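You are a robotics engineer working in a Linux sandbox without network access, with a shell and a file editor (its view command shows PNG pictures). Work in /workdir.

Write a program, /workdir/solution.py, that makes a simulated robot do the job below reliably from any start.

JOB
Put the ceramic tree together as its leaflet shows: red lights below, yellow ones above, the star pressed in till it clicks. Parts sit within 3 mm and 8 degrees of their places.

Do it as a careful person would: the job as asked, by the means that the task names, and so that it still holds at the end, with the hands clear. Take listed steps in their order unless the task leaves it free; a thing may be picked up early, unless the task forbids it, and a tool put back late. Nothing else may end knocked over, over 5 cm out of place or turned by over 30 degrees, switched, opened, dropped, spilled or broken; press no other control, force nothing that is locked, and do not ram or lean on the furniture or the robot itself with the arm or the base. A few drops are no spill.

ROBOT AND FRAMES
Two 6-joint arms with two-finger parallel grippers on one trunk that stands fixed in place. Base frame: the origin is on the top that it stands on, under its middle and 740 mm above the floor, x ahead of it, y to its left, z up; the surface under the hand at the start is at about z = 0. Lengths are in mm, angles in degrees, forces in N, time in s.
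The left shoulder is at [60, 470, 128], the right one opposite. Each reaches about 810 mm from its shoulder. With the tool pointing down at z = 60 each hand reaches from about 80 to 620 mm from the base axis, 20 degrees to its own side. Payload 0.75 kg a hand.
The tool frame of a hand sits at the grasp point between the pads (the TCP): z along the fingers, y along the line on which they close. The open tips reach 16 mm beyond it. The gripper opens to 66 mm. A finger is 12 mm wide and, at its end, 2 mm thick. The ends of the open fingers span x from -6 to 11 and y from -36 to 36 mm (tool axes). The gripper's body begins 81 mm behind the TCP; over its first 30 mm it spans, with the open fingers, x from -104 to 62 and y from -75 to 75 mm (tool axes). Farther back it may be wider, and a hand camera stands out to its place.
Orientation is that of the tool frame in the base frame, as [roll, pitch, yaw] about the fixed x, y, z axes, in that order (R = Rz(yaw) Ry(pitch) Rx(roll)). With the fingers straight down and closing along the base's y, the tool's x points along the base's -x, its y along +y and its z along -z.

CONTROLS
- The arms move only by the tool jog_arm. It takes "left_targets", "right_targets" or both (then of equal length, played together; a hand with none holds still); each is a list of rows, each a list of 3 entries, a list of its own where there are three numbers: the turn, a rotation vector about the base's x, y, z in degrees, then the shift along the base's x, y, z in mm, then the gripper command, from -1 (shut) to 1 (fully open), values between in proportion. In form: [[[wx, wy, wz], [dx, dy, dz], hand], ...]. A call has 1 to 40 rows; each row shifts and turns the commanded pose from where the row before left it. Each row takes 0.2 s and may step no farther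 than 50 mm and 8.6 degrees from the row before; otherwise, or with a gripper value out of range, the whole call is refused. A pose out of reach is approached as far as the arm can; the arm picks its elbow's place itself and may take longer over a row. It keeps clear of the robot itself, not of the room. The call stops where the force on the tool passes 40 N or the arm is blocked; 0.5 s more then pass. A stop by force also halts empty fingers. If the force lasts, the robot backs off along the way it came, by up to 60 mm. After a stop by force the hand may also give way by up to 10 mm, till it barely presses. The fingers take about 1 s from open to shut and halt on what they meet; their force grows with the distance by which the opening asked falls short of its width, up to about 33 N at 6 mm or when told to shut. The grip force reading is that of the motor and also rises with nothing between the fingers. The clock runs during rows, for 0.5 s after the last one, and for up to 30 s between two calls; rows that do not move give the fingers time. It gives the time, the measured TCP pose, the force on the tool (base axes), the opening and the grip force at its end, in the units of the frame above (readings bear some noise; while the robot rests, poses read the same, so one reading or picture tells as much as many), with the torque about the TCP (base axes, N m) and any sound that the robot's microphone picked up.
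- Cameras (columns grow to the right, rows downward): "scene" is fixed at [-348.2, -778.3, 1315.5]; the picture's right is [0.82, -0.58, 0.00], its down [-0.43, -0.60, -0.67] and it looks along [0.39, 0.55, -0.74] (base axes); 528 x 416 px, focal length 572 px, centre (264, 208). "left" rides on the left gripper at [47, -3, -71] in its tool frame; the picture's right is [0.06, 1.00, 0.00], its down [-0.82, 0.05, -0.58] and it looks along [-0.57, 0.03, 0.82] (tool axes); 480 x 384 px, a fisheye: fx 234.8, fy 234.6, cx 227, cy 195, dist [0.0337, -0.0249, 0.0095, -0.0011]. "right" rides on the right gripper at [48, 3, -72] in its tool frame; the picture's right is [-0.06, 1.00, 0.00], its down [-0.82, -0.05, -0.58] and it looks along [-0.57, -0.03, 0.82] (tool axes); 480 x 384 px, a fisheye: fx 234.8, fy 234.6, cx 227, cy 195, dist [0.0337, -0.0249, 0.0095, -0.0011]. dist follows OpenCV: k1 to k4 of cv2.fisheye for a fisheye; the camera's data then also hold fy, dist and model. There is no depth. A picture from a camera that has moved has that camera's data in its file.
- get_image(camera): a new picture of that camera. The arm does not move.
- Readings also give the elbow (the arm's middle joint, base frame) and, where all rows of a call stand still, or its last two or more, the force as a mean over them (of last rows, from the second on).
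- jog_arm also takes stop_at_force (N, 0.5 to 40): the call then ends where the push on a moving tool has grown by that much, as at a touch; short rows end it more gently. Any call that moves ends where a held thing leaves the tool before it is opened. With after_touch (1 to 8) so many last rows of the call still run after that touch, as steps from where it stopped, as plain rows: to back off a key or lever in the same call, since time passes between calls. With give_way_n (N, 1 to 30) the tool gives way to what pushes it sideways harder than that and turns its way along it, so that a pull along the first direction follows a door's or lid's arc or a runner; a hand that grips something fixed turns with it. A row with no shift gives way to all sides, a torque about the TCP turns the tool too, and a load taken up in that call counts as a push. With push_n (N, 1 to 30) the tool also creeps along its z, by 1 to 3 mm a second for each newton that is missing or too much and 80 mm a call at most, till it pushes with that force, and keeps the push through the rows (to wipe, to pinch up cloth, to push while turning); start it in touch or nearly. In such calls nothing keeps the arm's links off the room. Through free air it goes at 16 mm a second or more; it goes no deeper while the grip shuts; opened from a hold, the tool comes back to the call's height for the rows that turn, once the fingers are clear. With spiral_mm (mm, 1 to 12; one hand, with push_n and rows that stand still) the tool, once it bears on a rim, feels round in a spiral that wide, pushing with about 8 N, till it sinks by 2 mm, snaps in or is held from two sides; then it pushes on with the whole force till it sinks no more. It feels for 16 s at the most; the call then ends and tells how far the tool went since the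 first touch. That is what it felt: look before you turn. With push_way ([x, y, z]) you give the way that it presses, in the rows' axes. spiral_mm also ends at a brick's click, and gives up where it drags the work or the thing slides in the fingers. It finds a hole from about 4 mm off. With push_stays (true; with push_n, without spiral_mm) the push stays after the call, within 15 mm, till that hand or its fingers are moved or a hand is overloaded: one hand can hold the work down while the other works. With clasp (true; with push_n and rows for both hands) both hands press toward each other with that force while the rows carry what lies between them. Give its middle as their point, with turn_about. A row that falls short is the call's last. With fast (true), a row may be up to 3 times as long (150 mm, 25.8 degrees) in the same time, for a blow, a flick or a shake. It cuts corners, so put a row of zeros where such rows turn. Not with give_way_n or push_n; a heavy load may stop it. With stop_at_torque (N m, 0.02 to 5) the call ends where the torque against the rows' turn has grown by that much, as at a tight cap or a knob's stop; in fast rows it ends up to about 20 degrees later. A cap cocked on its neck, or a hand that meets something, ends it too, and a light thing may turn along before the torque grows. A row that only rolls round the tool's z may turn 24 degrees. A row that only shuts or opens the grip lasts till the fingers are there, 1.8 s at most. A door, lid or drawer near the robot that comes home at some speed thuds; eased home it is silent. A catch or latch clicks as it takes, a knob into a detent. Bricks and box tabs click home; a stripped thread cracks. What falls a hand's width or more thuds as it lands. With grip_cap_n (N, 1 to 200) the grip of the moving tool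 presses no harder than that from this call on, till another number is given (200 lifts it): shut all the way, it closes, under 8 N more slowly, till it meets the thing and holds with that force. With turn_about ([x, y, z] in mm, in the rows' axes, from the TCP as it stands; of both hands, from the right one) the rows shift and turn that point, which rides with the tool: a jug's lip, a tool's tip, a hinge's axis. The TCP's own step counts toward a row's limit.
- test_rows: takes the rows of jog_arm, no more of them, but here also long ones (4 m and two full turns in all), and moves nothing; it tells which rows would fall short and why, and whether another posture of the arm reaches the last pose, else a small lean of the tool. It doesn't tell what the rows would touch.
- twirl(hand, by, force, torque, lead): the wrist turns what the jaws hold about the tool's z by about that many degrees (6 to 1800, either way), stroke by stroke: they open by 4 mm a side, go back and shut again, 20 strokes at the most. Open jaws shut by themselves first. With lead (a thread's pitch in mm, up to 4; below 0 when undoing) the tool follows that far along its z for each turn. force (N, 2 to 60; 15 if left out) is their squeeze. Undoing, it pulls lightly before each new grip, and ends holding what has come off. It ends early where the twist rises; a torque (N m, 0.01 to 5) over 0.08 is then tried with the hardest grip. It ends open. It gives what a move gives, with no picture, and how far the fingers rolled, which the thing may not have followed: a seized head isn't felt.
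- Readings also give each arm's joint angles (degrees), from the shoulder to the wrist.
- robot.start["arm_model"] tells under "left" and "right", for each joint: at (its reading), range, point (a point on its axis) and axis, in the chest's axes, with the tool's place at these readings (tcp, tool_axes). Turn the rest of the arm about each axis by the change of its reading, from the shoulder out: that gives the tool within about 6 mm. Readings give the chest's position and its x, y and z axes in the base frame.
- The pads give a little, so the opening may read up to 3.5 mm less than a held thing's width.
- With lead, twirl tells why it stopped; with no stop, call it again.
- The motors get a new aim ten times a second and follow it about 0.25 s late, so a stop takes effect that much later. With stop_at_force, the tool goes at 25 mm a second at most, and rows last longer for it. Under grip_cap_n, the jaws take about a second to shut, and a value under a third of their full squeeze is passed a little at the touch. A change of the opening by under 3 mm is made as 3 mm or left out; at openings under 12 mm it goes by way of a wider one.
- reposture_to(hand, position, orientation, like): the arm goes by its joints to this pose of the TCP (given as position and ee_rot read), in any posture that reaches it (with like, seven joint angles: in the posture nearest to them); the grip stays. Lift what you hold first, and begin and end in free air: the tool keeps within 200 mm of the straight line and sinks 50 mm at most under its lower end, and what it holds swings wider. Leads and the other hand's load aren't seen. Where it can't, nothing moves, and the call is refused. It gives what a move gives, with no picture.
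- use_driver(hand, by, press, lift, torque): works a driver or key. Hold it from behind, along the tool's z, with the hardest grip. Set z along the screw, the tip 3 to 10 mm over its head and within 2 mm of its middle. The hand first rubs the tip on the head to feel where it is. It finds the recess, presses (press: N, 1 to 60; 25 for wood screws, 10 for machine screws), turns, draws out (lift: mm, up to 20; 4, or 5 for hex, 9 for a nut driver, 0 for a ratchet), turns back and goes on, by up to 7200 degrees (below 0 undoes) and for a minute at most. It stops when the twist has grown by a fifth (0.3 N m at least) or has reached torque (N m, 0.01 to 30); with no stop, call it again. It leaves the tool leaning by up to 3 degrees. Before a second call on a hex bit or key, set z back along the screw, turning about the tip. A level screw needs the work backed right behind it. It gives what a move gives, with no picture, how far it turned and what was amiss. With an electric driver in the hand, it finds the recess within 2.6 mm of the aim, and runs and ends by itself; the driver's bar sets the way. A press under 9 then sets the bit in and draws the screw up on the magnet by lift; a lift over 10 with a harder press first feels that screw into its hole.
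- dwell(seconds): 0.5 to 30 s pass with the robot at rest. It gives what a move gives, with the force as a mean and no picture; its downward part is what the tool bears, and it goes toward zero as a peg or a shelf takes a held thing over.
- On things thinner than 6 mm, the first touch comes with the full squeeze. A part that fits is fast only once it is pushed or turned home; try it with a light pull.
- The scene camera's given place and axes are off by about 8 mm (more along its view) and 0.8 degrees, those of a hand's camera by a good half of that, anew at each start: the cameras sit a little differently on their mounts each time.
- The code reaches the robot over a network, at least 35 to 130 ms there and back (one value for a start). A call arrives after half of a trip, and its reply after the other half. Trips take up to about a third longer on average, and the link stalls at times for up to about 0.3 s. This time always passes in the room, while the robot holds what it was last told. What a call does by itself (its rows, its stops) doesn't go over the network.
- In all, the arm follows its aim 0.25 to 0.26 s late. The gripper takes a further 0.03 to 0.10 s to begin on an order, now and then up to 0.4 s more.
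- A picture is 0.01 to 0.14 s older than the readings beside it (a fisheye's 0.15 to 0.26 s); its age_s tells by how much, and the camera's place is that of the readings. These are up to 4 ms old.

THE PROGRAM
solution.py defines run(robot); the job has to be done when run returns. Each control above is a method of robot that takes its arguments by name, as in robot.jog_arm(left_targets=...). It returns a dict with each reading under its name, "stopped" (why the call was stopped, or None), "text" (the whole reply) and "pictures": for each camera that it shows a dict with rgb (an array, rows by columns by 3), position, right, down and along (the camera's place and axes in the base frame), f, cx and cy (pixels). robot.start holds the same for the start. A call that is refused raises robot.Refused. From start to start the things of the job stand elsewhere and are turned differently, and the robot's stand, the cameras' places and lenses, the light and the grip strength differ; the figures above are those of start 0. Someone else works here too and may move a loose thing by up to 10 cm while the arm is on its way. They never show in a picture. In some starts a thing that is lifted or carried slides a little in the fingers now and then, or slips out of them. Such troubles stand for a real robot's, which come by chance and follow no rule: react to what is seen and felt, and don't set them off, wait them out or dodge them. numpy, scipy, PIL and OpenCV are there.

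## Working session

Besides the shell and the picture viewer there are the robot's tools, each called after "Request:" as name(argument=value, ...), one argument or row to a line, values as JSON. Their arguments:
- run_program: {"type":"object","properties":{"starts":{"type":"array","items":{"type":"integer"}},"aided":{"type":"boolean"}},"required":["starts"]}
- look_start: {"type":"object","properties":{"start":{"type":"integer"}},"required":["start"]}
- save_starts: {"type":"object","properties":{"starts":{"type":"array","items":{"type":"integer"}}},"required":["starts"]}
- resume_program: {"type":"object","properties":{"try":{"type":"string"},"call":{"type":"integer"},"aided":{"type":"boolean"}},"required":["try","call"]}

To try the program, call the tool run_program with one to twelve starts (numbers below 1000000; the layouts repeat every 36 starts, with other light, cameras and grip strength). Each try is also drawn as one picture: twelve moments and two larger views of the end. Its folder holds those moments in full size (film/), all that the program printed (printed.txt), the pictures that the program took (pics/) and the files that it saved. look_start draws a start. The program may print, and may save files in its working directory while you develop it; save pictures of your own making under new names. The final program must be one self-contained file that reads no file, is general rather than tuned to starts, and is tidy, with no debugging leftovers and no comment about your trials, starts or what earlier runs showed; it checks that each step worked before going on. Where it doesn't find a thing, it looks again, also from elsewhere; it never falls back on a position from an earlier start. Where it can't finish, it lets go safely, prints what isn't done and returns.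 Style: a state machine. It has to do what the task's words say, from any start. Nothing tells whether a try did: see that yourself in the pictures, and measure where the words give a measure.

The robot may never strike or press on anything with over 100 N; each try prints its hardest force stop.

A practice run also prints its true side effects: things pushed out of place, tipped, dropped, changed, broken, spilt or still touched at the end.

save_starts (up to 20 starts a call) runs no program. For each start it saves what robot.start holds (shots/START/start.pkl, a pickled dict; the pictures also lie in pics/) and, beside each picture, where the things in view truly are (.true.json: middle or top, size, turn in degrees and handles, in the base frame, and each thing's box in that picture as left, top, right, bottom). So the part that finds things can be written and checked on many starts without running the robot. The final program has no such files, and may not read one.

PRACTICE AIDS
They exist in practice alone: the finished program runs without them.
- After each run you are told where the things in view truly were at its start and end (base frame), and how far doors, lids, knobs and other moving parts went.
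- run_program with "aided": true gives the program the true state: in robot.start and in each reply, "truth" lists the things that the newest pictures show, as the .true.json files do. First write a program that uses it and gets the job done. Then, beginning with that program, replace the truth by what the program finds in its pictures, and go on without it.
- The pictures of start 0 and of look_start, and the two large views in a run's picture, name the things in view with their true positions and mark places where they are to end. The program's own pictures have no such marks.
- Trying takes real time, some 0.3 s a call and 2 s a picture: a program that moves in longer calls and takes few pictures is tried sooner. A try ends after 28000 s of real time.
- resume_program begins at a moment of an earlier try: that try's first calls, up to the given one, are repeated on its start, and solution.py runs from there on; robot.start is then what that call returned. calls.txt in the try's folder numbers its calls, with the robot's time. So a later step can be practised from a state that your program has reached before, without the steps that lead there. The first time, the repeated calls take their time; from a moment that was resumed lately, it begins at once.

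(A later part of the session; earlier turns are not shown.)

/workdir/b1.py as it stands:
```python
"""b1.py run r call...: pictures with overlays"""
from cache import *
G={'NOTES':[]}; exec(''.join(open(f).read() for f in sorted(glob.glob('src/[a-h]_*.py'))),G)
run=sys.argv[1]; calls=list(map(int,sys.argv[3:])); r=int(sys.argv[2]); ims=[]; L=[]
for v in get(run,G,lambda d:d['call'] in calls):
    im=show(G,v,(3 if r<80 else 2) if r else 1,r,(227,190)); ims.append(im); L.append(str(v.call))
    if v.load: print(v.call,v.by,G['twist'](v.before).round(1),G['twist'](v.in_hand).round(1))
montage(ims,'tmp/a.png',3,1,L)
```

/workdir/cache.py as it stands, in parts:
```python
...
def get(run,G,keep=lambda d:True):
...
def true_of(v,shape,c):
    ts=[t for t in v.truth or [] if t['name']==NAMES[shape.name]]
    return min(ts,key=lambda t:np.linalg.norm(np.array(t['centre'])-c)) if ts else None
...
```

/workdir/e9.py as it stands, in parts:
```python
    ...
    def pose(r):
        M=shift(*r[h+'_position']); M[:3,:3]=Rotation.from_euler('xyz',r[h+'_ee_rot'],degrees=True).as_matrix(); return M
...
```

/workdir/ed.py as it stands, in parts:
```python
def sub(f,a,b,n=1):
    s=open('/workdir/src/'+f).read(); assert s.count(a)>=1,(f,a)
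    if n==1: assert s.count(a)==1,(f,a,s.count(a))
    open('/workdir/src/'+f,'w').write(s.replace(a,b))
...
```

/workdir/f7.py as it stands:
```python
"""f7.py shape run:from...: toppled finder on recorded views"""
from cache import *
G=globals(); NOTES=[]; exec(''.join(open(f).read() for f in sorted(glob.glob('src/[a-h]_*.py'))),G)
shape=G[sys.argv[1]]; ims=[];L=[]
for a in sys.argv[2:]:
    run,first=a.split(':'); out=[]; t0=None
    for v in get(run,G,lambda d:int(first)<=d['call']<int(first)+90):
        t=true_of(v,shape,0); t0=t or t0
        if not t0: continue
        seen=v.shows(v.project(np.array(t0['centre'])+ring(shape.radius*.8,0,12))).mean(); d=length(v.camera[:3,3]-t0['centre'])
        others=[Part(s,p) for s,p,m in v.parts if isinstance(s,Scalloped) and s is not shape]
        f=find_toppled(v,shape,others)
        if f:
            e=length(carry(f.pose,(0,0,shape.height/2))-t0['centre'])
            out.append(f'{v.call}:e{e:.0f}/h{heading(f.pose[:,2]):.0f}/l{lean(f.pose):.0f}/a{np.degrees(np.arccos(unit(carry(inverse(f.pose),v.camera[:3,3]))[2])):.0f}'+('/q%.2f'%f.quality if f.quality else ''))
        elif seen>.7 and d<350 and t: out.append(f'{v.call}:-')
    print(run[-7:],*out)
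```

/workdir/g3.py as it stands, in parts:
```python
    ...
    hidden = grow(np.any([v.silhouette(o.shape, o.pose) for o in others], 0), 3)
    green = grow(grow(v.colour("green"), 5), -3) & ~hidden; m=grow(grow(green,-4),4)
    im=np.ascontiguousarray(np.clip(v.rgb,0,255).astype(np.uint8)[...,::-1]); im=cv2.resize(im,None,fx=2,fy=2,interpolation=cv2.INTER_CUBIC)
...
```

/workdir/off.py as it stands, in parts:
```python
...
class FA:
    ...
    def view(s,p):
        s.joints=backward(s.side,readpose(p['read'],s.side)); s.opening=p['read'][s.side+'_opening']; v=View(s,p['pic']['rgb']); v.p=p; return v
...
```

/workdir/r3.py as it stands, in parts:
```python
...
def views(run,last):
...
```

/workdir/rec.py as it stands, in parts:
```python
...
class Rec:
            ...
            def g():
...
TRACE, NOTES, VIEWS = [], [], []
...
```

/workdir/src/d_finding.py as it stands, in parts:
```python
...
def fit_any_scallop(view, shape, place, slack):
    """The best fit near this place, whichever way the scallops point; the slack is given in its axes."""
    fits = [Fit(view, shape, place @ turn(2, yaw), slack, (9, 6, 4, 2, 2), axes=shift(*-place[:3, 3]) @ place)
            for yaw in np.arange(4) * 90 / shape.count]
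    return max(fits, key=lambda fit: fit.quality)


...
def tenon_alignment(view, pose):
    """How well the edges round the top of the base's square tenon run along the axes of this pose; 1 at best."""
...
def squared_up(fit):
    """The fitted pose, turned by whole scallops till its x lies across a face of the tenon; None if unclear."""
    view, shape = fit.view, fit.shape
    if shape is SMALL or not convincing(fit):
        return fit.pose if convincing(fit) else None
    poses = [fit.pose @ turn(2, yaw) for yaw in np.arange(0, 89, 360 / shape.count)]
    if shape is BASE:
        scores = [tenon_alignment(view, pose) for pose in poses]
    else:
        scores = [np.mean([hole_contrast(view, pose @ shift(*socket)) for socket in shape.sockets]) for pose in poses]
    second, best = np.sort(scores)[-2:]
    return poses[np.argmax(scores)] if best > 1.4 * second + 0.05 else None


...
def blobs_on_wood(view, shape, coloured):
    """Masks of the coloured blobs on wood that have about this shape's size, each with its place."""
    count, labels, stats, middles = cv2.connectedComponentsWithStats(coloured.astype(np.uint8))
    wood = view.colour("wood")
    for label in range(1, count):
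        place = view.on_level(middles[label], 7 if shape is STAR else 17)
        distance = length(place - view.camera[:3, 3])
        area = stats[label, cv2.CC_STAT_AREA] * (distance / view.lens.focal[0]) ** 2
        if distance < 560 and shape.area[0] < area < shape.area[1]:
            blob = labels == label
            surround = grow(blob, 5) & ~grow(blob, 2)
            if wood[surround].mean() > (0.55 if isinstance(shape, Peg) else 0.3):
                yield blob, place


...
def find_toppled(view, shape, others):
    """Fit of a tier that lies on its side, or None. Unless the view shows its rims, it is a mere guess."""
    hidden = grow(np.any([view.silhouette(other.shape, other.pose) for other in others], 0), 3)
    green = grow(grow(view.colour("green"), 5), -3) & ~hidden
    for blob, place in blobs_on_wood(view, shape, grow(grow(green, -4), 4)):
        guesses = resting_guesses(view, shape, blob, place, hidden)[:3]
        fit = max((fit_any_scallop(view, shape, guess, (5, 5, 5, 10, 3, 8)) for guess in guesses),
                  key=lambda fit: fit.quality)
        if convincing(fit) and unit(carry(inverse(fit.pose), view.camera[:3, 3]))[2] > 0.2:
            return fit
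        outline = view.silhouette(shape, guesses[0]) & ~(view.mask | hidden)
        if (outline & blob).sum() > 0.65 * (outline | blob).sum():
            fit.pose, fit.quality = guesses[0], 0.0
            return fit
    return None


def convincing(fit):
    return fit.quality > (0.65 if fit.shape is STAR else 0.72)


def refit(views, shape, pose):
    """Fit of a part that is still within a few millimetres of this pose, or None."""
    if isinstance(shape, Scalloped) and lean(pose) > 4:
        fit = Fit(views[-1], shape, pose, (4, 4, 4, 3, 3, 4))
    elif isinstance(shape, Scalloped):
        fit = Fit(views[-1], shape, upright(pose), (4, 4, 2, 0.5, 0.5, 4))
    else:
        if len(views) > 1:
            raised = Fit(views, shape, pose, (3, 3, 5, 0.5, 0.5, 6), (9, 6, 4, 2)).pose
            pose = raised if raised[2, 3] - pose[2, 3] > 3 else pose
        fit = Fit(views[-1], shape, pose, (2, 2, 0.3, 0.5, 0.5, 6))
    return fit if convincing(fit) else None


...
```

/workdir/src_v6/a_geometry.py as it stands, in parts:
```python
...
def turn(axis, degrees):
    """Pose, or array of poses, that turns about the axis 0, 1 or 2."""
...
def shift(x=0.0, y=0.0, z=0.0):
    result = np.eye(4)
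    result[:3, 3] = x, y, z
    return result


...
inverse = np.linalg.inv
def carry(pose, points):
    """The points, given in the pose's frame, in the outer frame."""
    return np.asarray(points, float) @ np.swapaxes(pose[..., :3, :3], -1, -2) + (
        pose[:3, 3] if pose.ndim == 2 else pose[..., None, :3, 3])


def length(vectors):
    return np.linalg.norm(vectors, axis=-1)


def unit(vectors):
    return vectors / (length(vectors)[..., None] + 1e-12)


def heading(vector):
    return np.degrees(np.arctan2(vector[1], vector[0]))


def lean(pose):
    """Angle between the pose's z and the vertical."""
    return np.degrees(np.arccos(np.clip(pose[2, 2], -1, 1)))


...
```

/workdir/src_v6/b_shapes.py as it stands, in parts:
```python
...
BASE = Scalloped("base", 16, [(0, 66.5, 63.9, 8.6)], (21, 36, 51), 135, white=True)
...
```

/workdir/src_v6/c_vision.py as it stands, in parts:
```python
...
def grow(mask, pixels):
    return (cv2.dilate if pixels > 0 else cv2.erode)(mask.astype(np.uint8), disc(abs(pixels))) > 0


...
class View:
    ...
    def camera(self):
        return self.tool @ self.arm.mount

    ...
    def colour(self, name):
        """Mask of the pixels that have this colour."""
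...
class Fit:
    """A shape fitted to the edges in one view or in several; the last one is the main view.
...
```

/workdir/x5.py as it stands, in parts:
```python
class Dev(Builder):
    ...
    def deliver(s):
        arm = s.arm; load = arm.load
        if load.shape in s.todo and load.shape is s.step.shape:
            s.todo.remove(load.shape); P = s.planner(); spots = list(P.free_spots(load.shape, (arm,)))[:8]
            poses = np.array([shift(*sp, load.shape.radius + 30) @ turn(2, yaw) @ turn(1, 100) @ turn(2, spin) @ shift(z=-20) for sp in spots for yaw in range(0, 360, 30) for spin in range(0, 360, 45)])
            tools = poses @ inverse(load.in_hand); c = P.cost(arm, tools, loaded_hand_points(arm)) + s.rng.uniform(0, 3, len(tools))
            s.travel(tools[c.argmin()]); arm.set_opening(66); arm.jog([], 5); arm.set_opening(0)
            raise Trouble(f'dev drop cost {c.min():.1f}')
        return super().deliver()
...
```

View /workdir/tmp/a.png

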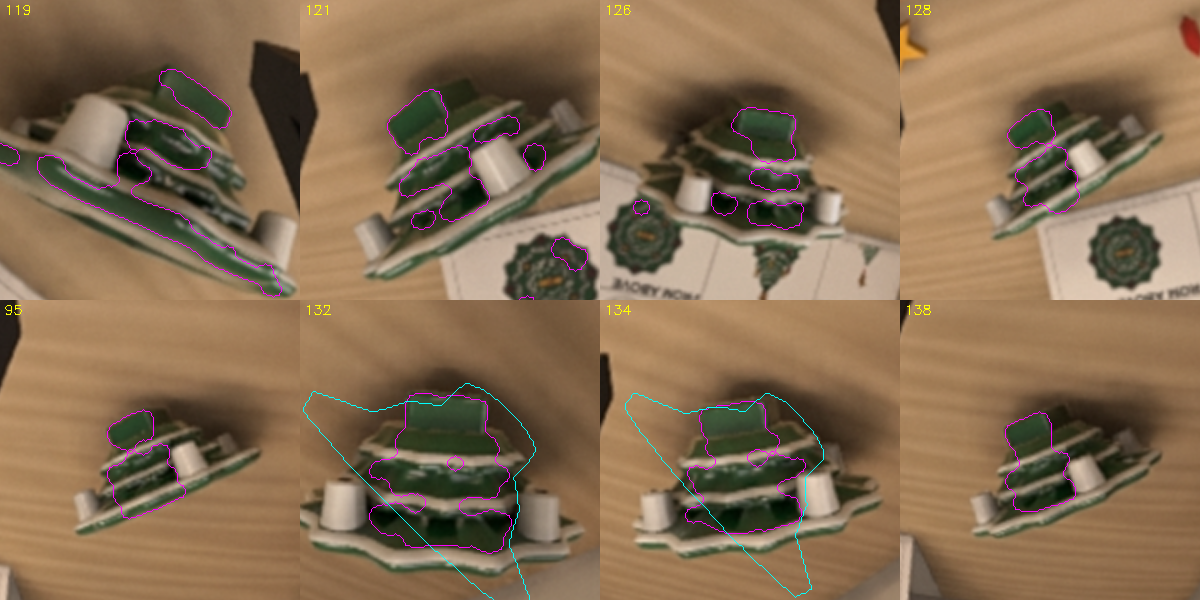

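```bash
cd /workdir && export OMP_NUM_THREADS=1 OPENBLAS_NUM_THREADS=1 && python3 - <<'E'
from ed import *
sub('d_finding.py','''    green = grow(grow(view.colour("green"), 5), -3) & ~hidden
    for blob, place in blobs_on_wood(view, shape, grow(grow(green, -4), 4)):
''','''    glazed = grow(view.colour("green") & ~hidden, 12) & ~(view.colour("table") | view.colour("timber") | view.mask | hidden)
    for blob, place in blobs_on_wood(view, shape, grow(grow(grow(glazed, 1), -4), 3)):
''')
s=open('g3.py').read()
s=s.replace('''green = grow(grow(v.colour("green"), 5), -3) & ~hidden; m=grow(grow(green,-4),4)''','''glazed = grow(v.colour("green") & ~hidden, 12) & ~(v.colour("table") | v.colour("timber") | v.mask | hidden); m=grow(grow(grow(glazed, 1), -4), 3)''')
open('g3.py','w').write(s)
E
python3 g3.py;  python3 f7.py MEDIUM 031_start35:116 031_start24:86 028_start24:339 028_start11:333 028_start26:340;  python3 f7.py SMALL 029_start32:551 029_start35:534 029_start30:541
```

```text
119 ['[477. -42.  17.] iou 0.73 h -156 q 0.58 h -161 l 131']
121 ['[543. -74.  17.] iou 0.75 h 48 q 0.24 h 56 l 132']
126 ['[571. -12.  17.] iou 0.55 h 24 q 0.29 h 29 l 141']
128 ['[497. -74.  17.] iou 0.74 h -144 q 0.89 h -161 l 131']
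95 ['[406. 432.  17.] iou 0.76 h -144 q 0.95 h -143 l 131']
132 ['[415. 466.  17.] iou 0.66 h -108 q 0.27 h -104 l 135']
134 ['[420. 448.  17.] iou 0.63 h -96 q 0.43 h -129 l 140']
138 ['[417. 437.  17.] iou 0.71 h -120 q 0.87 h -143 l 132']
start35 119:e9/h-156/l132/a92 121:e52/h48/l132/a122 124:- 126:- 128:e9/h-144/l132/a93 131:e12/h-168/l132/a108 164:e73/h-12/l132/a119 169:e5/h-168/l132/a107 187:e3/h-156/l132/a99 191:e12/h-132/l132/a96
start24 88:e6/h-156/l132/a127 91:e8/h-132/l132/a107 93:e2/h-144/l132/a148 95:e13/h-144/l132/a89 97:- 130:e8/h-144/l132/a127 132:e15/h-108/l132/a77 134:- 136:e6/h-142/l133/a76/q0.73 138:e18/h-120/l132/a91 140:e7/h-143/l132/a76/q0.76 142:e7/h-143/l132/a76/q0.77 160:e9/h-60/l132/a87 162:e11/h-132/l132/a90 164:e11/h-144/l132/a84 166:- 169:- 171:e8/h180/l132/a148 174:e12/h-132/l132/a85
start24 339:e7/h-60/l132/a104 341:e25/h-36/l132/a79 368:e39/h48/l132/a79 372:e3/h-60/l132/a87 394:e3/h-60/l132/a111 420:e30/h60/l132/a77
start11 335:e3/h-144/l132/a117 338:e4/h-144/l132/a114 340:- 356:e5/h-144/l132/a109 358:e245/h-168/l132/a101 360:e2/h-144/l132/a117 376:e44/h-24/l132/a112 378:e7/h-144/l132/a122 380:e246/h132/l132/a91 382:e46/h36/l132/a107 386:e3/h-144/l132/a96 388:e49/h0/l132/a125 396:e15/h-156/l132/a88 399:e7/h-132/l132/a116 421:e6/h-144/l132/a120
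start26 340:e4/h96/l132/a115 347:e4/h108/l132/a130 353:e4/h96/l132/a81 355:e5/h108/l132/a81 360:e4/h96/l132/a100 362:e5/h96/l132/a117 364:e4/h84/l132/a142 367:e6/h96/l132/a87 369:e4/h108/l132/a139 371:e4/h108/l132/a136 373:e42/h-84/l132/a91 377:e4/h108/l132/a78 379:e20/h144/l132/a88 381:e42/h144/l132/a79 405:e12/h132/l132/a161
start32 559:e11/h48/l118/a111 561:e9/h36/l118/a100 563:e31/h-108/l118/a122 565:e8/h45/l118/a78/q0.92 567:e9/h48/l118/a104 569:e11/h48/l118/a92 571:e9/h48/l118/a89 573:e8/h60/l118/a88 595:e34/h-72/l118/a57 603:e19/h48/l118/a108 623:e15/h48/l118/a82 625:e8/h48/l118/a106 627:e10/h48/l118/a91 629:e9/h48/l118/a90
start35 534:e2/h-120/l118/a116 539:e22/h48/l118/a78 542:e3/h-132/l118/a77 544:e4/h-120/l118/a98 548:e10/h-108/l118/a90 550:e5/h-120/l118/a80 552:e4/h-120/l118/a96 554:e3/h-120/l118/a117 556:e25/h108/l118/a89 564:e9/h-132/l118/a73 585:e26/h120/l118/a108 587:e7/h-108/l118/a95 591:e5/h-120/l118/a87 593:e3/h-120/l118/a102 595:e6/h-144/l118/a148 598:e4/h-113/l118/a62/q0.76 600:e21/h96/l118/a96 603:e4/h-96/l118/a120 605:e4/h-96/l118/a132 607:e8/h-84/l118/a121 615:e5/h-132/l118/a145 621:e5/h-132/l118/a144
start30 545:e5/h106/l118/a58/q0.85 548:e6/h96/l118/a84 550:e16/h-72/l118/a86 552:e7/h96/l118/a86 558:e3/h96/l118/a86 561:e4/h108/l118/a91 563:e8/h84/l118/a138 565:e4/h120/l118/a117 567:e12/h96/l118/a92 569:e6/h120/l118/a136 574:e4/h108/l118/a128 577:e3/h108/l118/a92 579:e4/h120/l118/a118 581:e12/h156/l118/a147 584:e12/h-108/l118/a88 587:e9/h108/l118/a170 591:e5/h96/l118/a114 594:e4/h108/l118/a92 596:e4/h120/l118/a137 598:e8/h84/l118/a148 601:e12/h-108/l118/a88 604:e7/h84/l118/a128 608:e5/h108/l118/a92 611:e4/h120/l118/a140 613:e7/h120/l118/a102 615:e8/h84/l118/a147 618:e11/h-108/l118/a89 620:e5/h120/l118/a129 624:e5/h108/l118/a92 627:e5/h120/l118/a142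 629:e7/h120/l118/a102
```

View /workdir/tmp/a.png

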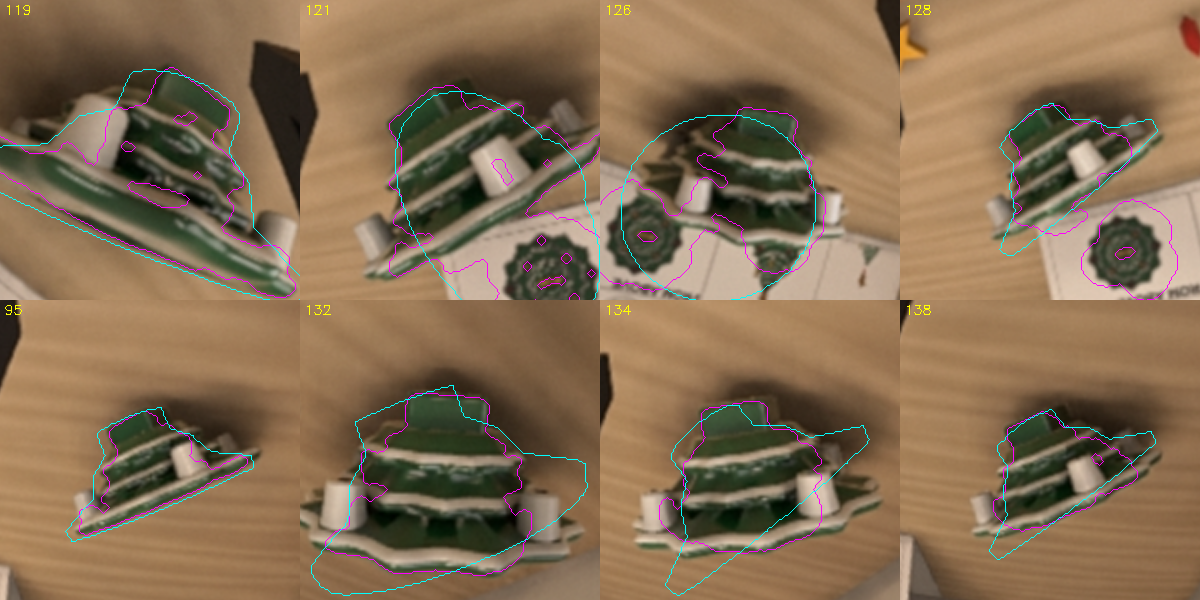

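```bash
cd /workdir && export OMP_NUM_THREADS=1 OPENBLAS_NUM_THREADS=1 && python3 - <<'E'
from ed import *
sub('d_finding.py','''hidden)[:3]
        fit = max((fit_any_scallop(view, shape, guess, (5, 5, 5, 10, 3, 8)) for guess in guesses),
                  key=lambda fit: fit.quality)
        if convincing(fit) and unit(carry(inverse(fit.pose), view.camera[:3, 3]))[2] > 0.2:
''','''hidden)[:8]
        fit = max((fit_any_scallop(view, shape, guess @ shift(z=slide), (5, 5, 5, 10, 3, 8))
                   for guess in guesses for slide in (0, -10)), key=lambda fit: fit.quality)
        if convincing(fit) and unit(carry(inverse(fit.pose), view.camera[:3, 3]))[2] > -0.1:
''')
sub('d_finding.py','''    if shape is BASE:
        scores = [tenon_alignment(view, pose) for pose in poses]
''','''    if lean(fit.pose) > 90:
        scores = [abs(pose[2, 0] ** 2 - pose[2, 1] ** 2) for pose in poses]  # it lies on an edge of its tenon
    elif shape is BASE:
        scores = [tenon_alignment(view, pose) for pose in poses]
''')
s=open('f7.py').read().replace("+90)","+50)")
open('f7.py','w').write(s)
E
time python3 f7.py MEDIUM 031_start35:116 031_start24:86 031_start24:128 028_start24:339 028_start11:333 028_start26:340 &  python3 f7.py SMALL 029_start32:551 029_start35:534 029_start30:541; wait
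```

```text
start32 559:e11/h48/l118/a111 561:e10/h44/l112/a95/q0.80 563:e10/h44/l122/a74/q0.89 565:e26/h49/l123/a81/q1.00 567:e9/h48/l118/a104 569:e20/h48/l115/a87/q0.98 571:e9/h46/l116/a89/q1.00 573:e7/h55/l113/a89/q1.00 595:e34/h-72/l118/a57
start35 534:e2/h-120/l118/a116 539:e22/h48/l118/a78 542:e11/h-115/l122/a79/q0.73 544:e4/h-120/l118/a98 548:e5/h-113/l117/a87/q1.00 550:e9/h-112/l120/a82/q0.89 552:e4/h-120/l118/a96 554:e3/h-120/l118/a117 556:e25/h108/l118/a89 564:e9/h-132/l118/a73
start30 545:e5/h106/l118/a58/q0.85 548:e8/h105/l119/a80/q0.88 550:e9/h139/l107/a81/q0.80 552:e6/h106/l118/a80/q0.88 558:e7/h105/l118/a81/q0.94 561:e5/h108/l115/a89/q0.76 563:e8/h84/l118/a138 565:e4/h120/l118/a117 567:e7/h106/l117/a84/q0.92 569:e6/h120/l118/a136 574:e4/h108/l118/a128 577:e14/h110/l113/a85/q0.86 579:e4/h120/l118/a118 581:e12/h156/l118/a147 584:e8/h106/l117/a85/q0.93 587:e9/h108/l118/a170
start35 119:e9/h-156/l132/a92 121:e52/h48/l132/a122 124:- 126:- 128:e5/h-160/l131/a85/q0.91 131:e12/h-168/l132/a108 164:e73/h-12/l132/a119
start24 88:e6/h-156/l132/a127 91:e8/h-132/l132/a107 93:e2/h-144/l132/a148 95:e4/h-143/l131/a88/q0.95 97:e3/h-143/l131/a88/q0.96 130:e8/h-144/l132/a127 132:e15/h-108/l132/a77 134:-
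start24 130:e8/h-144/l132/a127 132:e15/h-108/l132/a77 134:- 136:e6/h-142/l132/a76/q0.77 138:e4/h-143/l132/a81/q0.87 140:e7/h-143/l132/a76/q0.76 142:e7/h-144/l134/a77/q0.78 160:e4/h-140/l131/a83/q0.88 162:e10/h-142/l130/a90/q0.88 164:e5/h-143/l132/a84/q0.93 166:- 169:- 171:e8/h180/l132/a148 174:e4/h-142/l132/a81/q0.87 177:e6/h-143/l133/a74/q0.81
start24 339:e7/h-60/l132/a104 341:e25/h-36/l132/a79 348:e4/h-60/l131/a89/q0.74 368:e39/h48/l132/a79 372:e7/h-56/l130/a85/q0.88
start11 335:e3/h-144/l132/a117 338:e4/h-144/l132/a114 340:- 356:e5/h-144/l132/a109 358:e245/h-168/l132/a101 360:e2/h-144/l132/a117 376:e44/h-24/l132/a112 378:e7/h-144/l132/a122 380:e246/h132/l132/a91 382:e46/h36/l132/a107
start26 340:e4/h96/l132/a115 347:e4/h108/l132/a130 353:e6/h98/l135/a83/q0.95 355:e2/h99/l135/a81/q0.92 360:e4/h96/l132/a100 362:e5/h96/l132/a117 364:e4/h84/l132/a142 367:e5/h100/l133/a87/q0.96 369:e4/h108/l132/a139 371:e4/h108/l132/a136 373:e42/h-84/l132/a91 377:e6/h100/l135/a81/q0.83 379:e7/h110/l133/a76/q0.78 381:e42/h144/l132/a79
real	0m46.325s
user	0m46.189s
sys	0m0.095s
```

```bash
cd /workdir && export OMP_NUM_THREADS=1 OPENBLAS_NUM_THREADS=1 && python3 - <<'E'
from ed import *
sub('d_finding.py','''    """The best fit near this place, whichever way the scallops point; the slack is given in its axes."""
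    fits = [Fit(view, shape, place @ turn(2, yaw), slack, (9, 6, 4, 2, 2), axes=shift(*-place[:3, 3]) @ place)
''','''    """The best fit near this place, whichever way the scallops point; the slack's x lies the way it leans."""
    fits = [Fit(view, shape, place @ turn(2, yaw), slack, (9, 6, 4, 2, 2), axes=turn(2, heading(place[:, 2])))
''')
sub('d_finding.py','''guess @ shift(z=slide), (5, 5, 5, 10, 3, 8))
                   for guess in guesses for slide in (0, -10))''','''shift(*slide * guess[:2, 2]) @ guess, (7, 7, 0.7, 6, 1, 10))
                   for guess in guesses for slide in (0, -12))''')
sub('d_finding.py','''        fit = Fit(views[-1], shape, pose, (4, 4, 4, 3, 3, 4))
''','''        fit = Fit(views[-1], shape, pose, (4, 4, 4 if lean(pose) < 90 else 0.7, 3, 3, 4))
''')
s=open('x5.py').read().replace("load.shape.radius + 30","105").replace("turn(1, 100)","turn(1, 95)")
open('x5.py','w').write(s)
E
python3 f7.py MEDIUM 031_start35:116 031_start24:128 028_start26:340 | grep -oE 'start..|[^ ]*/q[^ ]*' | tr '\n' ' ' &  python3 f7.py SMALL 029_start32:551 029_start35:534 029_start30:541 | grep -oE 'start..|[^ ]*/q[^ ]*' | tr '\n' ' '; wait; ./mk.sh x5.py
```

```text
start32 563:e11/h43/l118/a70/q0.86 565:e32/h48/l122/a79/q0.93 569:e21/h49/l116/a87/q1.00 571:e22/h47/l118/a88/q1.00 573:e9/h53/l115/a90/q1.00 start35 542:e3/h-114/l118/a76/q0.73 548:e3/h-113/l117/a87/q1.00 550:e3/h-112/l118/a81/q0.89 start30 545:e6/h105/l117/a57/q0.86 548:e4/h105/l118/a79/q0.86 552:e5/h106/l118/a80/q0.86 558:e4/h104/l118/a81/q0.94 561:e5/h107/l116/a90/q0.76 567:e5/h106/l117/a84/q0.90 577:e5/h107/l116/a91/q0.81 584:e6/h107/l117/a84/q0.93 start35 128:e2/h-161/l131/a85/q0.90 start24 134:e4/h-143/l131/a74/q0.73 136:e7/h-143/l131/a75/q0.77 138:e6/h-143/l132/a81/q0.85 140:e8/h-143/l132/a76/q0.77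 142:e8/h-143/l132/a76/q0.78 160:e6/h-141/l131/a84/q0.82 162:e7/h-142/l131/a91/q0.76 164:e6/h-143/l131/a83/q0.93 174:e6/h-143/l132/a81/q0.88 177:e7/h-142/l132/a73/q0.78 start26 353:e7/h98/l134/a82/q0.91 355:e6/h99/l133/a80/q0.89 367:e8/h99/l133/a87/q0.98 377:e6/h102/l134/a80/q0.81 379:e11/h116/l133/a77/q0.78 
```

Request:
run_program(
  starts=[32,35,24],
  aided=true,
)

```text
start 32: the program ran to its end; ended at 515 s after 268 calls; force stops 0; side effects: none; picture: runs/032_start32/film.png
truly, at the start (base frame, mm): tree base middle [263.0, 136.0, 26.0], turned 25.0 degrees; large tree tier middle [312.0, 468.0, 33.0], turned 100.0 degrees; red peg light middle [257.0, -207.0, 19.0], turned 51.0 degrees; red peg light middle [373.0, 135.0, 19.0], turned 171.0 degrees; red peg light middle [164.0, -163.0, 19.0], turned -175.0 degrees; red peg light middle [85.0, 100.0, 19.0], turned -99.0 degrees; medium tree tier middle [386.0, -47.0, 31.0], turned 75.0 degrees; yellow peg light middle [473.0, 181.0, 19.0], turned -33.0 degrees; yellow peg light middle [437.0, 136.0, 19.0], turned -1.0 degrees; yellow peg light middle [331.0, 316.0, 19.0], turned 167.0 degrees; yellow peg light middle [456.0, 70.0, 19.0], turned 102.0 degrees; small tree tier middle [452.0, 258.0, 30.0], turned -68.0 degrees; star middle [77.0, -195.0, 6.0], turned 73.0 degrees; peg block middle [240.0, -75.0, 8.0], turned -90.0 degrees; long brown ray middle [329.0, -316.0, 14.0], turned 90.0 degrees; long brown ray middle [423.0, -316.0, 14.0], turned 92.0 degrees
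truly, at the end (base frame, mm): tree base middle [263.0, 136.0, 26.0], turned 25.0 degrees; large tree tier middle [262.0, 136.0, 69.0], turned -65.0 degrees; red peg light middle [257.0, -207.0, 19.0], turned 51.0 degrees; red peg light middle [373.0, 135.0, 19.0], turned 171.0 degrees; red peg light middle [164.0, -163.0, 19.0], turned -175.0 degrees; red peg light middle [85.0, 100.0, 19.0], turned -99.0 degrees; medium tree tier middle [262.0, 137.0, 117.0], turned 115.0 degrees; yellow peg light middle [473.0, 181.0, 19.0], turned -33.0 degrees; yellow peg light middle [437.0, 136.0, 19.0], turned -1.0 degrees; yellow peg light middle [331.0, 316.0, 19.0], turned 167.0 degrees; yellow peg light middle [456.0, 70.0, 19.0], turned 102.0 degrees; small tree tier middle [261.0, 137.0, 162.0], turned 115.0 degrees; star middle [77.0, -195.0, 6.0], turned 73.0 degrees; clock back middle [315.0, -580.0, 28.0], turned -90.0 degrees; short teal ray middle [282.0, -330.0, 14.0], turned 88.0 degrees; long brown ray middle [329.0, -316.0, 14.0], turned 90.0 degrees
medium tier: dev drop cost 0.2
the medium tier has slipped out of the fingers
small tier: dev drop cost 0.3
the small tier has slipped out of the fingers
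small tier: the small tier is not where it was
The tree is put together.

start 35: the program ran to its end; ended at 597 s after 243 calls; force stops 0; side effects: none; picture: runs/032_start35/film.png
truly, at the start (base frame, mm): tree base middle [297.0, 126.0, 26.0], turned -101.0 degrees; large tree tier middle [264.0, 351.0, 33.0], turned 56.0 degrees; red peg light middle [252.0, 8.0, 19.0], turned -87.0 degrees; red peg light middle [399.0, 141.0, 19.0], turned -33.0 degrees; red peg light middle [414.0, 41.0, 19.0], turned 67.0 degrees; red peg light middle [427.0, -229.0, 19.0], turned -93.0 degrees; medium tree tier middle [464.0, -110.0, 31.0], turned 89.0 degrees; yellow peg light middle [379.0, -263.0, 19.0], turned -37.0 degrees; yellow peg light middle [166.0, -212.0, 19.0], turned 94.0 degrees; yellow peg light middle [446.0, 177.0, 19.0], turned 104.0 degrees; yellow peg light middle [166.0, -136.0, 19.0], turned -156.0 degrees; small tree tier middle [464.0, 268.0, 30.0], turned 153.0 degrees; star middle [351.0, -133.0, 6.0], turned 134.0 degrees; peg block middle [290.0, -125.0, 8.0], turned -90.0 degrees; long brown ray middle [379.0, -366.0, 14.0], turned 90.0 degrees; long brown ray middle [286.0, -366.0, 14.0], turned 88.0 degrees
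truly, at the end (base frame, mm): tree base middle [297.0, 126.0, 26.0], turned -101.0 degrees; large tree tier middle [297.0, 126.0, 69.0], turned -11.0 degrees; red peg light middle [252.0, 8.0, 19.0], turned -87.0 degrees; red peg light middle [142.0, -37.0, 19.0], turned -41.0 degrees; red peg light middle [414.0, 41.0, 19.0], turned 67.0 degrees; red peg light middle [427.0, -229.0, 19.0], turned -93.0 degrees; medium tree tier middle [449.0, -168.0, 32.0], turned -107.0 degrees; yellow peg light middle [379.0, -263.0, 19.0], turned -37.0 degrees; yellow peg light middle [166.0, -212.0, 19.0], turned 94.0 degrees; yellow peg light middle [446.0, 177.0, 19.0], turned 104.0 degrees; yellow peg light middle [166.0, -136.0, 19.0], turned -156.0 degrees; small tree tier middle [464.0, 268.0, 30.0], turned 153.0 degrees; star middle [351.0, -133.0, 6.0], turned 134.0 degrees; short teal ray middle [332.0, -380.0, 14.0], turned 88.0 degrees; long brown ray middle [286.0, -366.0, 14.0], turned 88.0 degrees; clock back middle [366.0, -630.0, 28.0], turned -90.0 degrees
medium tier: dev drop cost 0.1
the medium tier has slipped out of the fingers
medium tier: the medium tier is not where it was
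medium tier: the medium tier is not where it was
medium tier: the medium tier is not where it was
medium tier: the medium tier is not where it was
medium tier: the medium tier is not where it was
medium tier: the medium tier is not where it was
medium tier: the medium tier is not where it was
medium tier: the medium tier is not where it was
medium tier: the medium tier is not where it was
medium tier: the medium tier is not where it was
medium tier: the medium tier is not where it was
medium tier: the medium tier is not where it was
medium tier: the medium tier is not where it was
medium tier: the medium tier is not where it was
Not done: medium tier not in place, small tier not in place.

start 24: the program ran to its end; ended at 745 s after 326 calls; force stops 0; side effects: none; picture: runs/032_start24/film.png
truly, at the start (base frame, mm): tree base middle [313.0, 174.0, 26.0], turned -114.0 degrees; large tree tier middle [372.0, 428.0, 33.0], turned 21.0 degrees; red peg light middle [433.0, 89.0, 19.0], turned -2.0 degrees; red peg light middle [155.0, 86.0, 19.0], turned -177.0 degrees; red peg light middle [390.0, -168.0, 19.0], turned -79.0 degrees; red peg light middle [387.0, -234.0, 19.0], turned 51.0 degrees; medium tree tier middle [455.0, -42.0, 31.0], turned -33.0 degrees; yellow peg light middle [496.0, 129.0, 19.0], turned -5.0 degrees; yellow peg light middle [162.0, 6.0, 19.0], turned -131.0 degrees; yellow peg light middle [185.0, 64.0, 19.0], turned 61.0 degrees; small tree tier middle [489.0, 233.0, 30.0], turned 24.0 degrees; star middle [108.0, 24.0, 6.0], turned -18.0 degrees; peg block middle [290.0, -125.0, 8.0], turned -90.0 degrees; long brown ray middle [379.0, -366.0, 14.0], turned 90.0 degrees; long brown ray middle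 [286.0, -366.0, 14.0], turned 88.0 degrees; short teal ray middle [332.0, -380.0, 14.0], turned 88.0 degrees
truly, at the end (base frame, mm): tree base middle [313.0, 174.0, 26.0], turned -114.0 degrees; large tree tier middle [313.0, 174.0, 69.0], turned -24.0 degrees; red peg light middle [433.0, 89.0, 19.0], turned -2.0 degrees; red peg light middle [155.0, 86.0, 19.0], turned -177.0 degrees; red peg light middle [390.0, -168.0, 19.0], turned -79.0 degrees; red peg light middle [387.0, -234.0, 19.0], turned 51.0 degrees; medium tree tier middle [313.0, 173.0, 117.0], turned -25.0 degrees; yellow peg light middle [496.0, 129.0, 19.0], turned -5.0 degrees; small tree tier middle [355.0, 428.0, 22.0], turned 40.0 degrees; star middle [108.0, 24.0, 6.0], turned -18.0 degrees; short teal ray middle [332.0, -380.0, 14.0], turned 88.0 degrees; long brown ray middle [286.0, -366.0, 14.0], turned 88.0 degrees; clock back middle [366.0, -630.0, 28.0], turned -90.0 degrees; long brown ray middle [379.0, -366.0, 14.0], turned 90.0 degrees; short teal ray middle [426.0, -380.0, 14.0], turned 90.0 degrees; ray rest middle [400.0, -375.0, 5.0], turned -90.0 degrees
medium tier: dev drop cost 0.2
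the medium tier has slipped out of the fingers
small tier: the left arm stopped: stopped in row 5 (left hand): the held thing left the tool; the commanded pose is now the measured one
the small tier has slipped out of the fingers
small tier: dev drop cost 0.1
the small tier has slipped out of the fingers
small tier: the small tier is not where it was
small tier: the small tier is not where it was
small tier: the small tier is not where it was
small tier: the small tier is not where it was
small tier: the small tier is not where it was
small tier: the small tier is not where it was
small tier: the small tier is not where it was
small tier: the small tier is not where it was
small tier: the small tier is not where it was
small tier: the small tier is not where it was
small tier: the small tier is not where it was
small tier: the small tier is not where it was
small tier: the small tier is not where it was
Not done: small tier not in place.
```

```bash
cd /workdir && export OMP_NUM_THREADS=1 OPENBLAS_NUM_THREADS=1 && for r in 032_start32 032_start35 032_start24; do echo $r; sed -E 's/cpu ([0-9.]*) /\1 /; s/ +/ /g; s/\. / /g; s/ tier//' runs/$r/trace.txt | grep -E 'landed|!!|set_down|search' | head -12 | cut -c1-150; done; python3 b1.py 032_start35 0 $(grep 'not where' runs/032_start35/trace.txt | head -3 | awk '{print $1}'); cp tmp/a.png tmp/b.png;  python3 b1.py 032_start24 0 $(grep 'not where' runs/032_start24/trace.txt | head -3 | awk '{print $1}'); python3 -c "
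import cv2,numpy as np; cv2.imwrite('tmp/a.png',np.vstack([cv2.imread('tmp/b.png'),cv2.imread('tmp/a.png')]))"
```

```text
032_start32
 87 deliver medium left 1.5 cost 0.3 at [370 464 97.] [risk 30] !! dev drop cost 0.2
 95 inspect medium left 2.6 cost 7.9 at [290 450 122.] [landed [428 499 52.] lean 131 head -150 ]
 125 set_down medium left 1.7 cost 7.9 at [377 472 123.] [risk 49]
 127 inspect medium left 0.3 cost 1.0 at [311 493 105.] [landed [383 474 0.] lean 0 head -31 ]
 177 deliver small left 1.0 cost 0.0 at [364 477 104.] [risk 72] !! dev drop cost 0.3
 188 inspect small left 4.6 cost 9.2 at [379 484 160.] [landed [250 483 36.] lean 117 head 17 ]
 190 grasp small left 0.1 cost 9.2 at [319 491 62.] !! the small tier is not where it was
 194 inspect small left 0.5 cost 12.0 at [355 477 94.] [landed [249 482 35.] lean 114 head 17 ]
 220 set_down small left 1.4 cost 12.0 at [402 504 111.] [risk 28]
 222 inspect small left 0.2 cost 2.0 at [342 503 85.] [landed [403 501 -0.] lean 1 head -9 ]
032_start35
 56 set_down large left 0.6 cost 6.3 at [149 -32 70.] 
 110 deliver medium right 1.4 cost 0.9 at [ 478 -193 111.] [risk 30] !! dev drop cost 0.1
 115 inspect medium right 2.3 cost 9.2 at [ 562 -284 109.] [landed [ 456 -145 51.] lean 131 head -104 ]
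 117 grasp medium right 0.3 cost 9.2 at [ 434 -222 60.] !! the medium tier is not where it was
 127 inspect medium right 7.0 cost 12.1 at [ 310 -276 182.] [landed [ 458 -143 52.] lean 132 head -106 ]
 129 grasp medium right 0.2 cost 12.1 at [ 433 -224 52.] !! the medium tier is not where it was
 137 inspect medium right 4.5 cost 14.8 at [ 335 -258 162.] [landed [ 457 -144 53.] lean 132 head -106 ]
 139 grasp medium right 0.1 cost 14.8 at [ 437 -215 64.] !! the medium tier is not where it was
 147 inspect medium right 4.4 cost 17.9 at [ 329 -257 163.] [landed [ 456 -145 54.] lean 132 head -106 ]
 149 grasp medium right 0.1 cost 17.9 at [ 438 -218 65.] !! the medium tier is not where it was
 155 inspect medium right 2.2 cost 21.1 at [ 377 -292 116.] [landed [ 457 -146 55.] lean 132 head -106 ]
 157 grasp medium right 0.2 cost 21.1 at [ 431 -230 53.] !! the medium tier is not where it was
032_start24
 84 deliver medium left 1.3 cost 0.5 at [335 405 103.] [risk 25] !! dev drop cost 0.2
 92 inspect medium left 4.8 cost 8.4 at [274 335 128.] [landed [384 433 53.] lean 131 head -120 ]
 115 set_down medium left 1.5 cost 8.4 at [493 417 134.] [risk 37]
 117 inspect medium left 0.3 cost 1.0 at [450 348 108.] [landed [482 427 0.] lean 0 head 127 ]
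 164 grasp small left 0.2 cost 0.0 at [499 233 102.] !! the left arm stopped: stopped in row 5 (left hand): the held thing lef
 169 inspect small left 0.2 cost 1.0 at [457 302 87.] [landed [495 233 -1.] lean 0 head -76 ]
 188 deliver small left 1.7 cost 1.0 at [385 464 106.] [risk 28] !! dev drop cost 0.1
 194 inspect small left 1.7 cost 8.8 at [448 465 94.] [landed [353 406 35.] lean 115 head 66 ]
 198 grasp small left 0.2 cost 8.8 at [391 472 62.] !! the small tier is not where it was
 208 inspect small left 6.2 cost 11.7 at [518 464 128.] [landed [355 404 36.] lean 118 head 69 ]
 210 grasp small left 0.1 cost 11.7 at [397 471 60.] !! the small tier is not where it was
 220 inspect small left 4.9 cost 14.5 at [519 464 129.] [landed [356 405 37.] lean 118 head 69 ]
```

View /workdir/tmp/a.png

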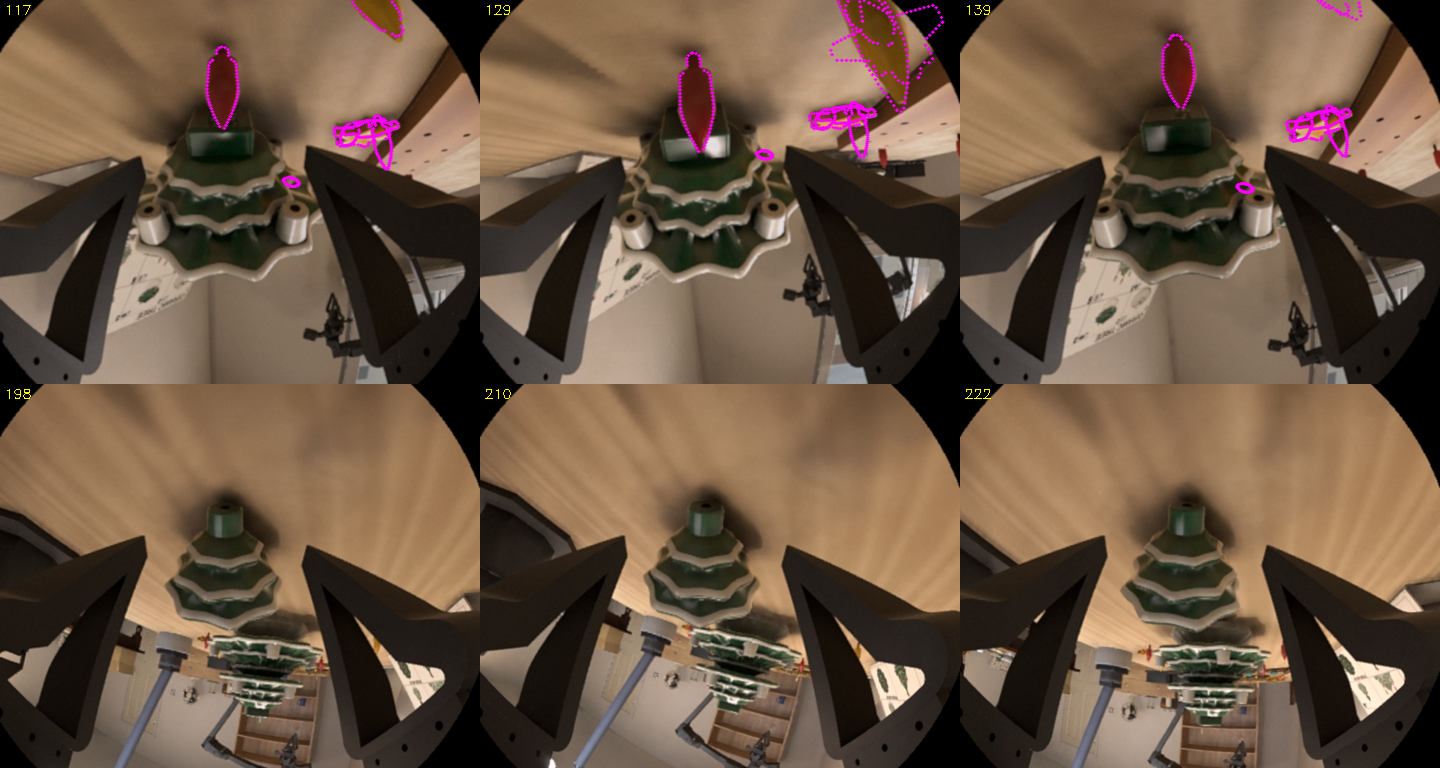

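```bash
cd /workdir && export OMP_NUM_THREADS=1 OPENBLAS_NUM_THREADS=1 && cat > g4.py <<'E'
from cache import *
G=globals(); NOTES=[]; exec(''.join(open(f).read() for f in sorted(glob.glob('src/[a-h]_*.py'))),G)
for run in ('032_start32','032_start35','032_start24'):
  prev=None; out=[]
  for v in get(run,G):
    if v.by=='grasp' and not v.load and prev:
        for s,p,m in prev.parts:
            if isinstance(s,Scalloped) and lean(p)>90:
                t=true_of(v,s,0); f=Fit(v,s,p,(4,4,.7,3,3,4)); g=Fit(v,s,p,(6,6,.7,3,3,6),(14,10,7,5,3,2))
                e=lambda q:length(carry(q,(0,0,s.height/2))-t['centre'])
                out.append(f'{v.call}:e{e(p):.0f} q{f.quality:.2f}/e{e(f.pose):.0f} q{g.quality:.2f}/e{e(g.pose):.0f};')
    prev=v
  print(run,*out)
E
python3 g4.py
```

```text
032_start32 97:e11 q0.74/e12 q0.73/e12; 190:e7 q0.65/e5 q0.68/e5; 196:e7 q0.82/e5 q0.82/e5;
032_start35 129:e2 q0.63/e4 q0.63/e4; 139:e4 q0.54/e4 q0.54/e4; 149:e3 q0.57/e4 q0.56/e4; 157:e2 q0.59/e4 q0.59/e4; 165:e3 q0.64/e5 q0.62/e5; 175:e3 q0.65/e5 q0.65/e5; 183:e3 q0.57/e4 q0.57/e4; 193:e3 q0.64/e5 q0.64/e5; 201:e3 q0.39/e4 q0.58/e4; 209:e2 q0.57/e5 q0.58/e5; 219:e2 q0.65/e5 q0.65/e5; 229:e2 q0.57/e5 q0.56/e5; 239:e2 q0.64/e5 q0.63/e5;
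032_start24 94:e7 q0.72/e6 q0.73/e6; 210:e10 q0.60/e13 q0.57/e12; 222:e10 q0.63/e11 q0.65/e11; 230:e10 q0.61/e10 q0.62/e10; 240:e8 q0.65/e13 q0.65/e13; 250:e8 q0.65/e13 q0.65/e13; 260:e8 q0.54/e10 q0.55/e10; 270:e8 q0.66/e13 q0.67/e13; 280:e8 q0.54/e9 q0.54/e9; 290:e8 q0.59/e10 q0.58/e10; 302:e9 q0.64/e12 q0.63/e12; 312:e10 q0.62/e13 q0.62/e13; 322:e11 q0.60/e10 q0.56/e10;
```

```bash
cd /workdir && export OMP_NUM_THREADS=1 OPENBLAS_NUM_THREADS=1 && python3 - <<'E'
from ed import *
sub('d_finding.py','''    if isinstance(shape, Scalloped) and lean(pose) > 4:
        fit = Fit(views[-1], shape, pose, (4, 4, 4 if lean(pose) < 90 else 0.7, 3, 3, 4))
''','''    if isinstance(shape, Scalloped) and lean(pose) > 90:
        fit = Fit(views[-1], shape, pose, (4, 4, 0.7, 3, 3, 4))
        return fit if fit.quality > 0.5 else None  # half of a toppled tier lies in its own shade
    if isinstance(shape, Scalloped) and lean(pose) > 4:
        fit = Fit(views[-1], shape, pose, (4, 4, 4, 3, 3, 4))
''')
sub('d_finding.py',"if distance < 560 and shape","if distance < min(560, 4 * view.camera[2, 3]) and shape")
E
./mk.sh x5.py
```

```text
(no output)
```

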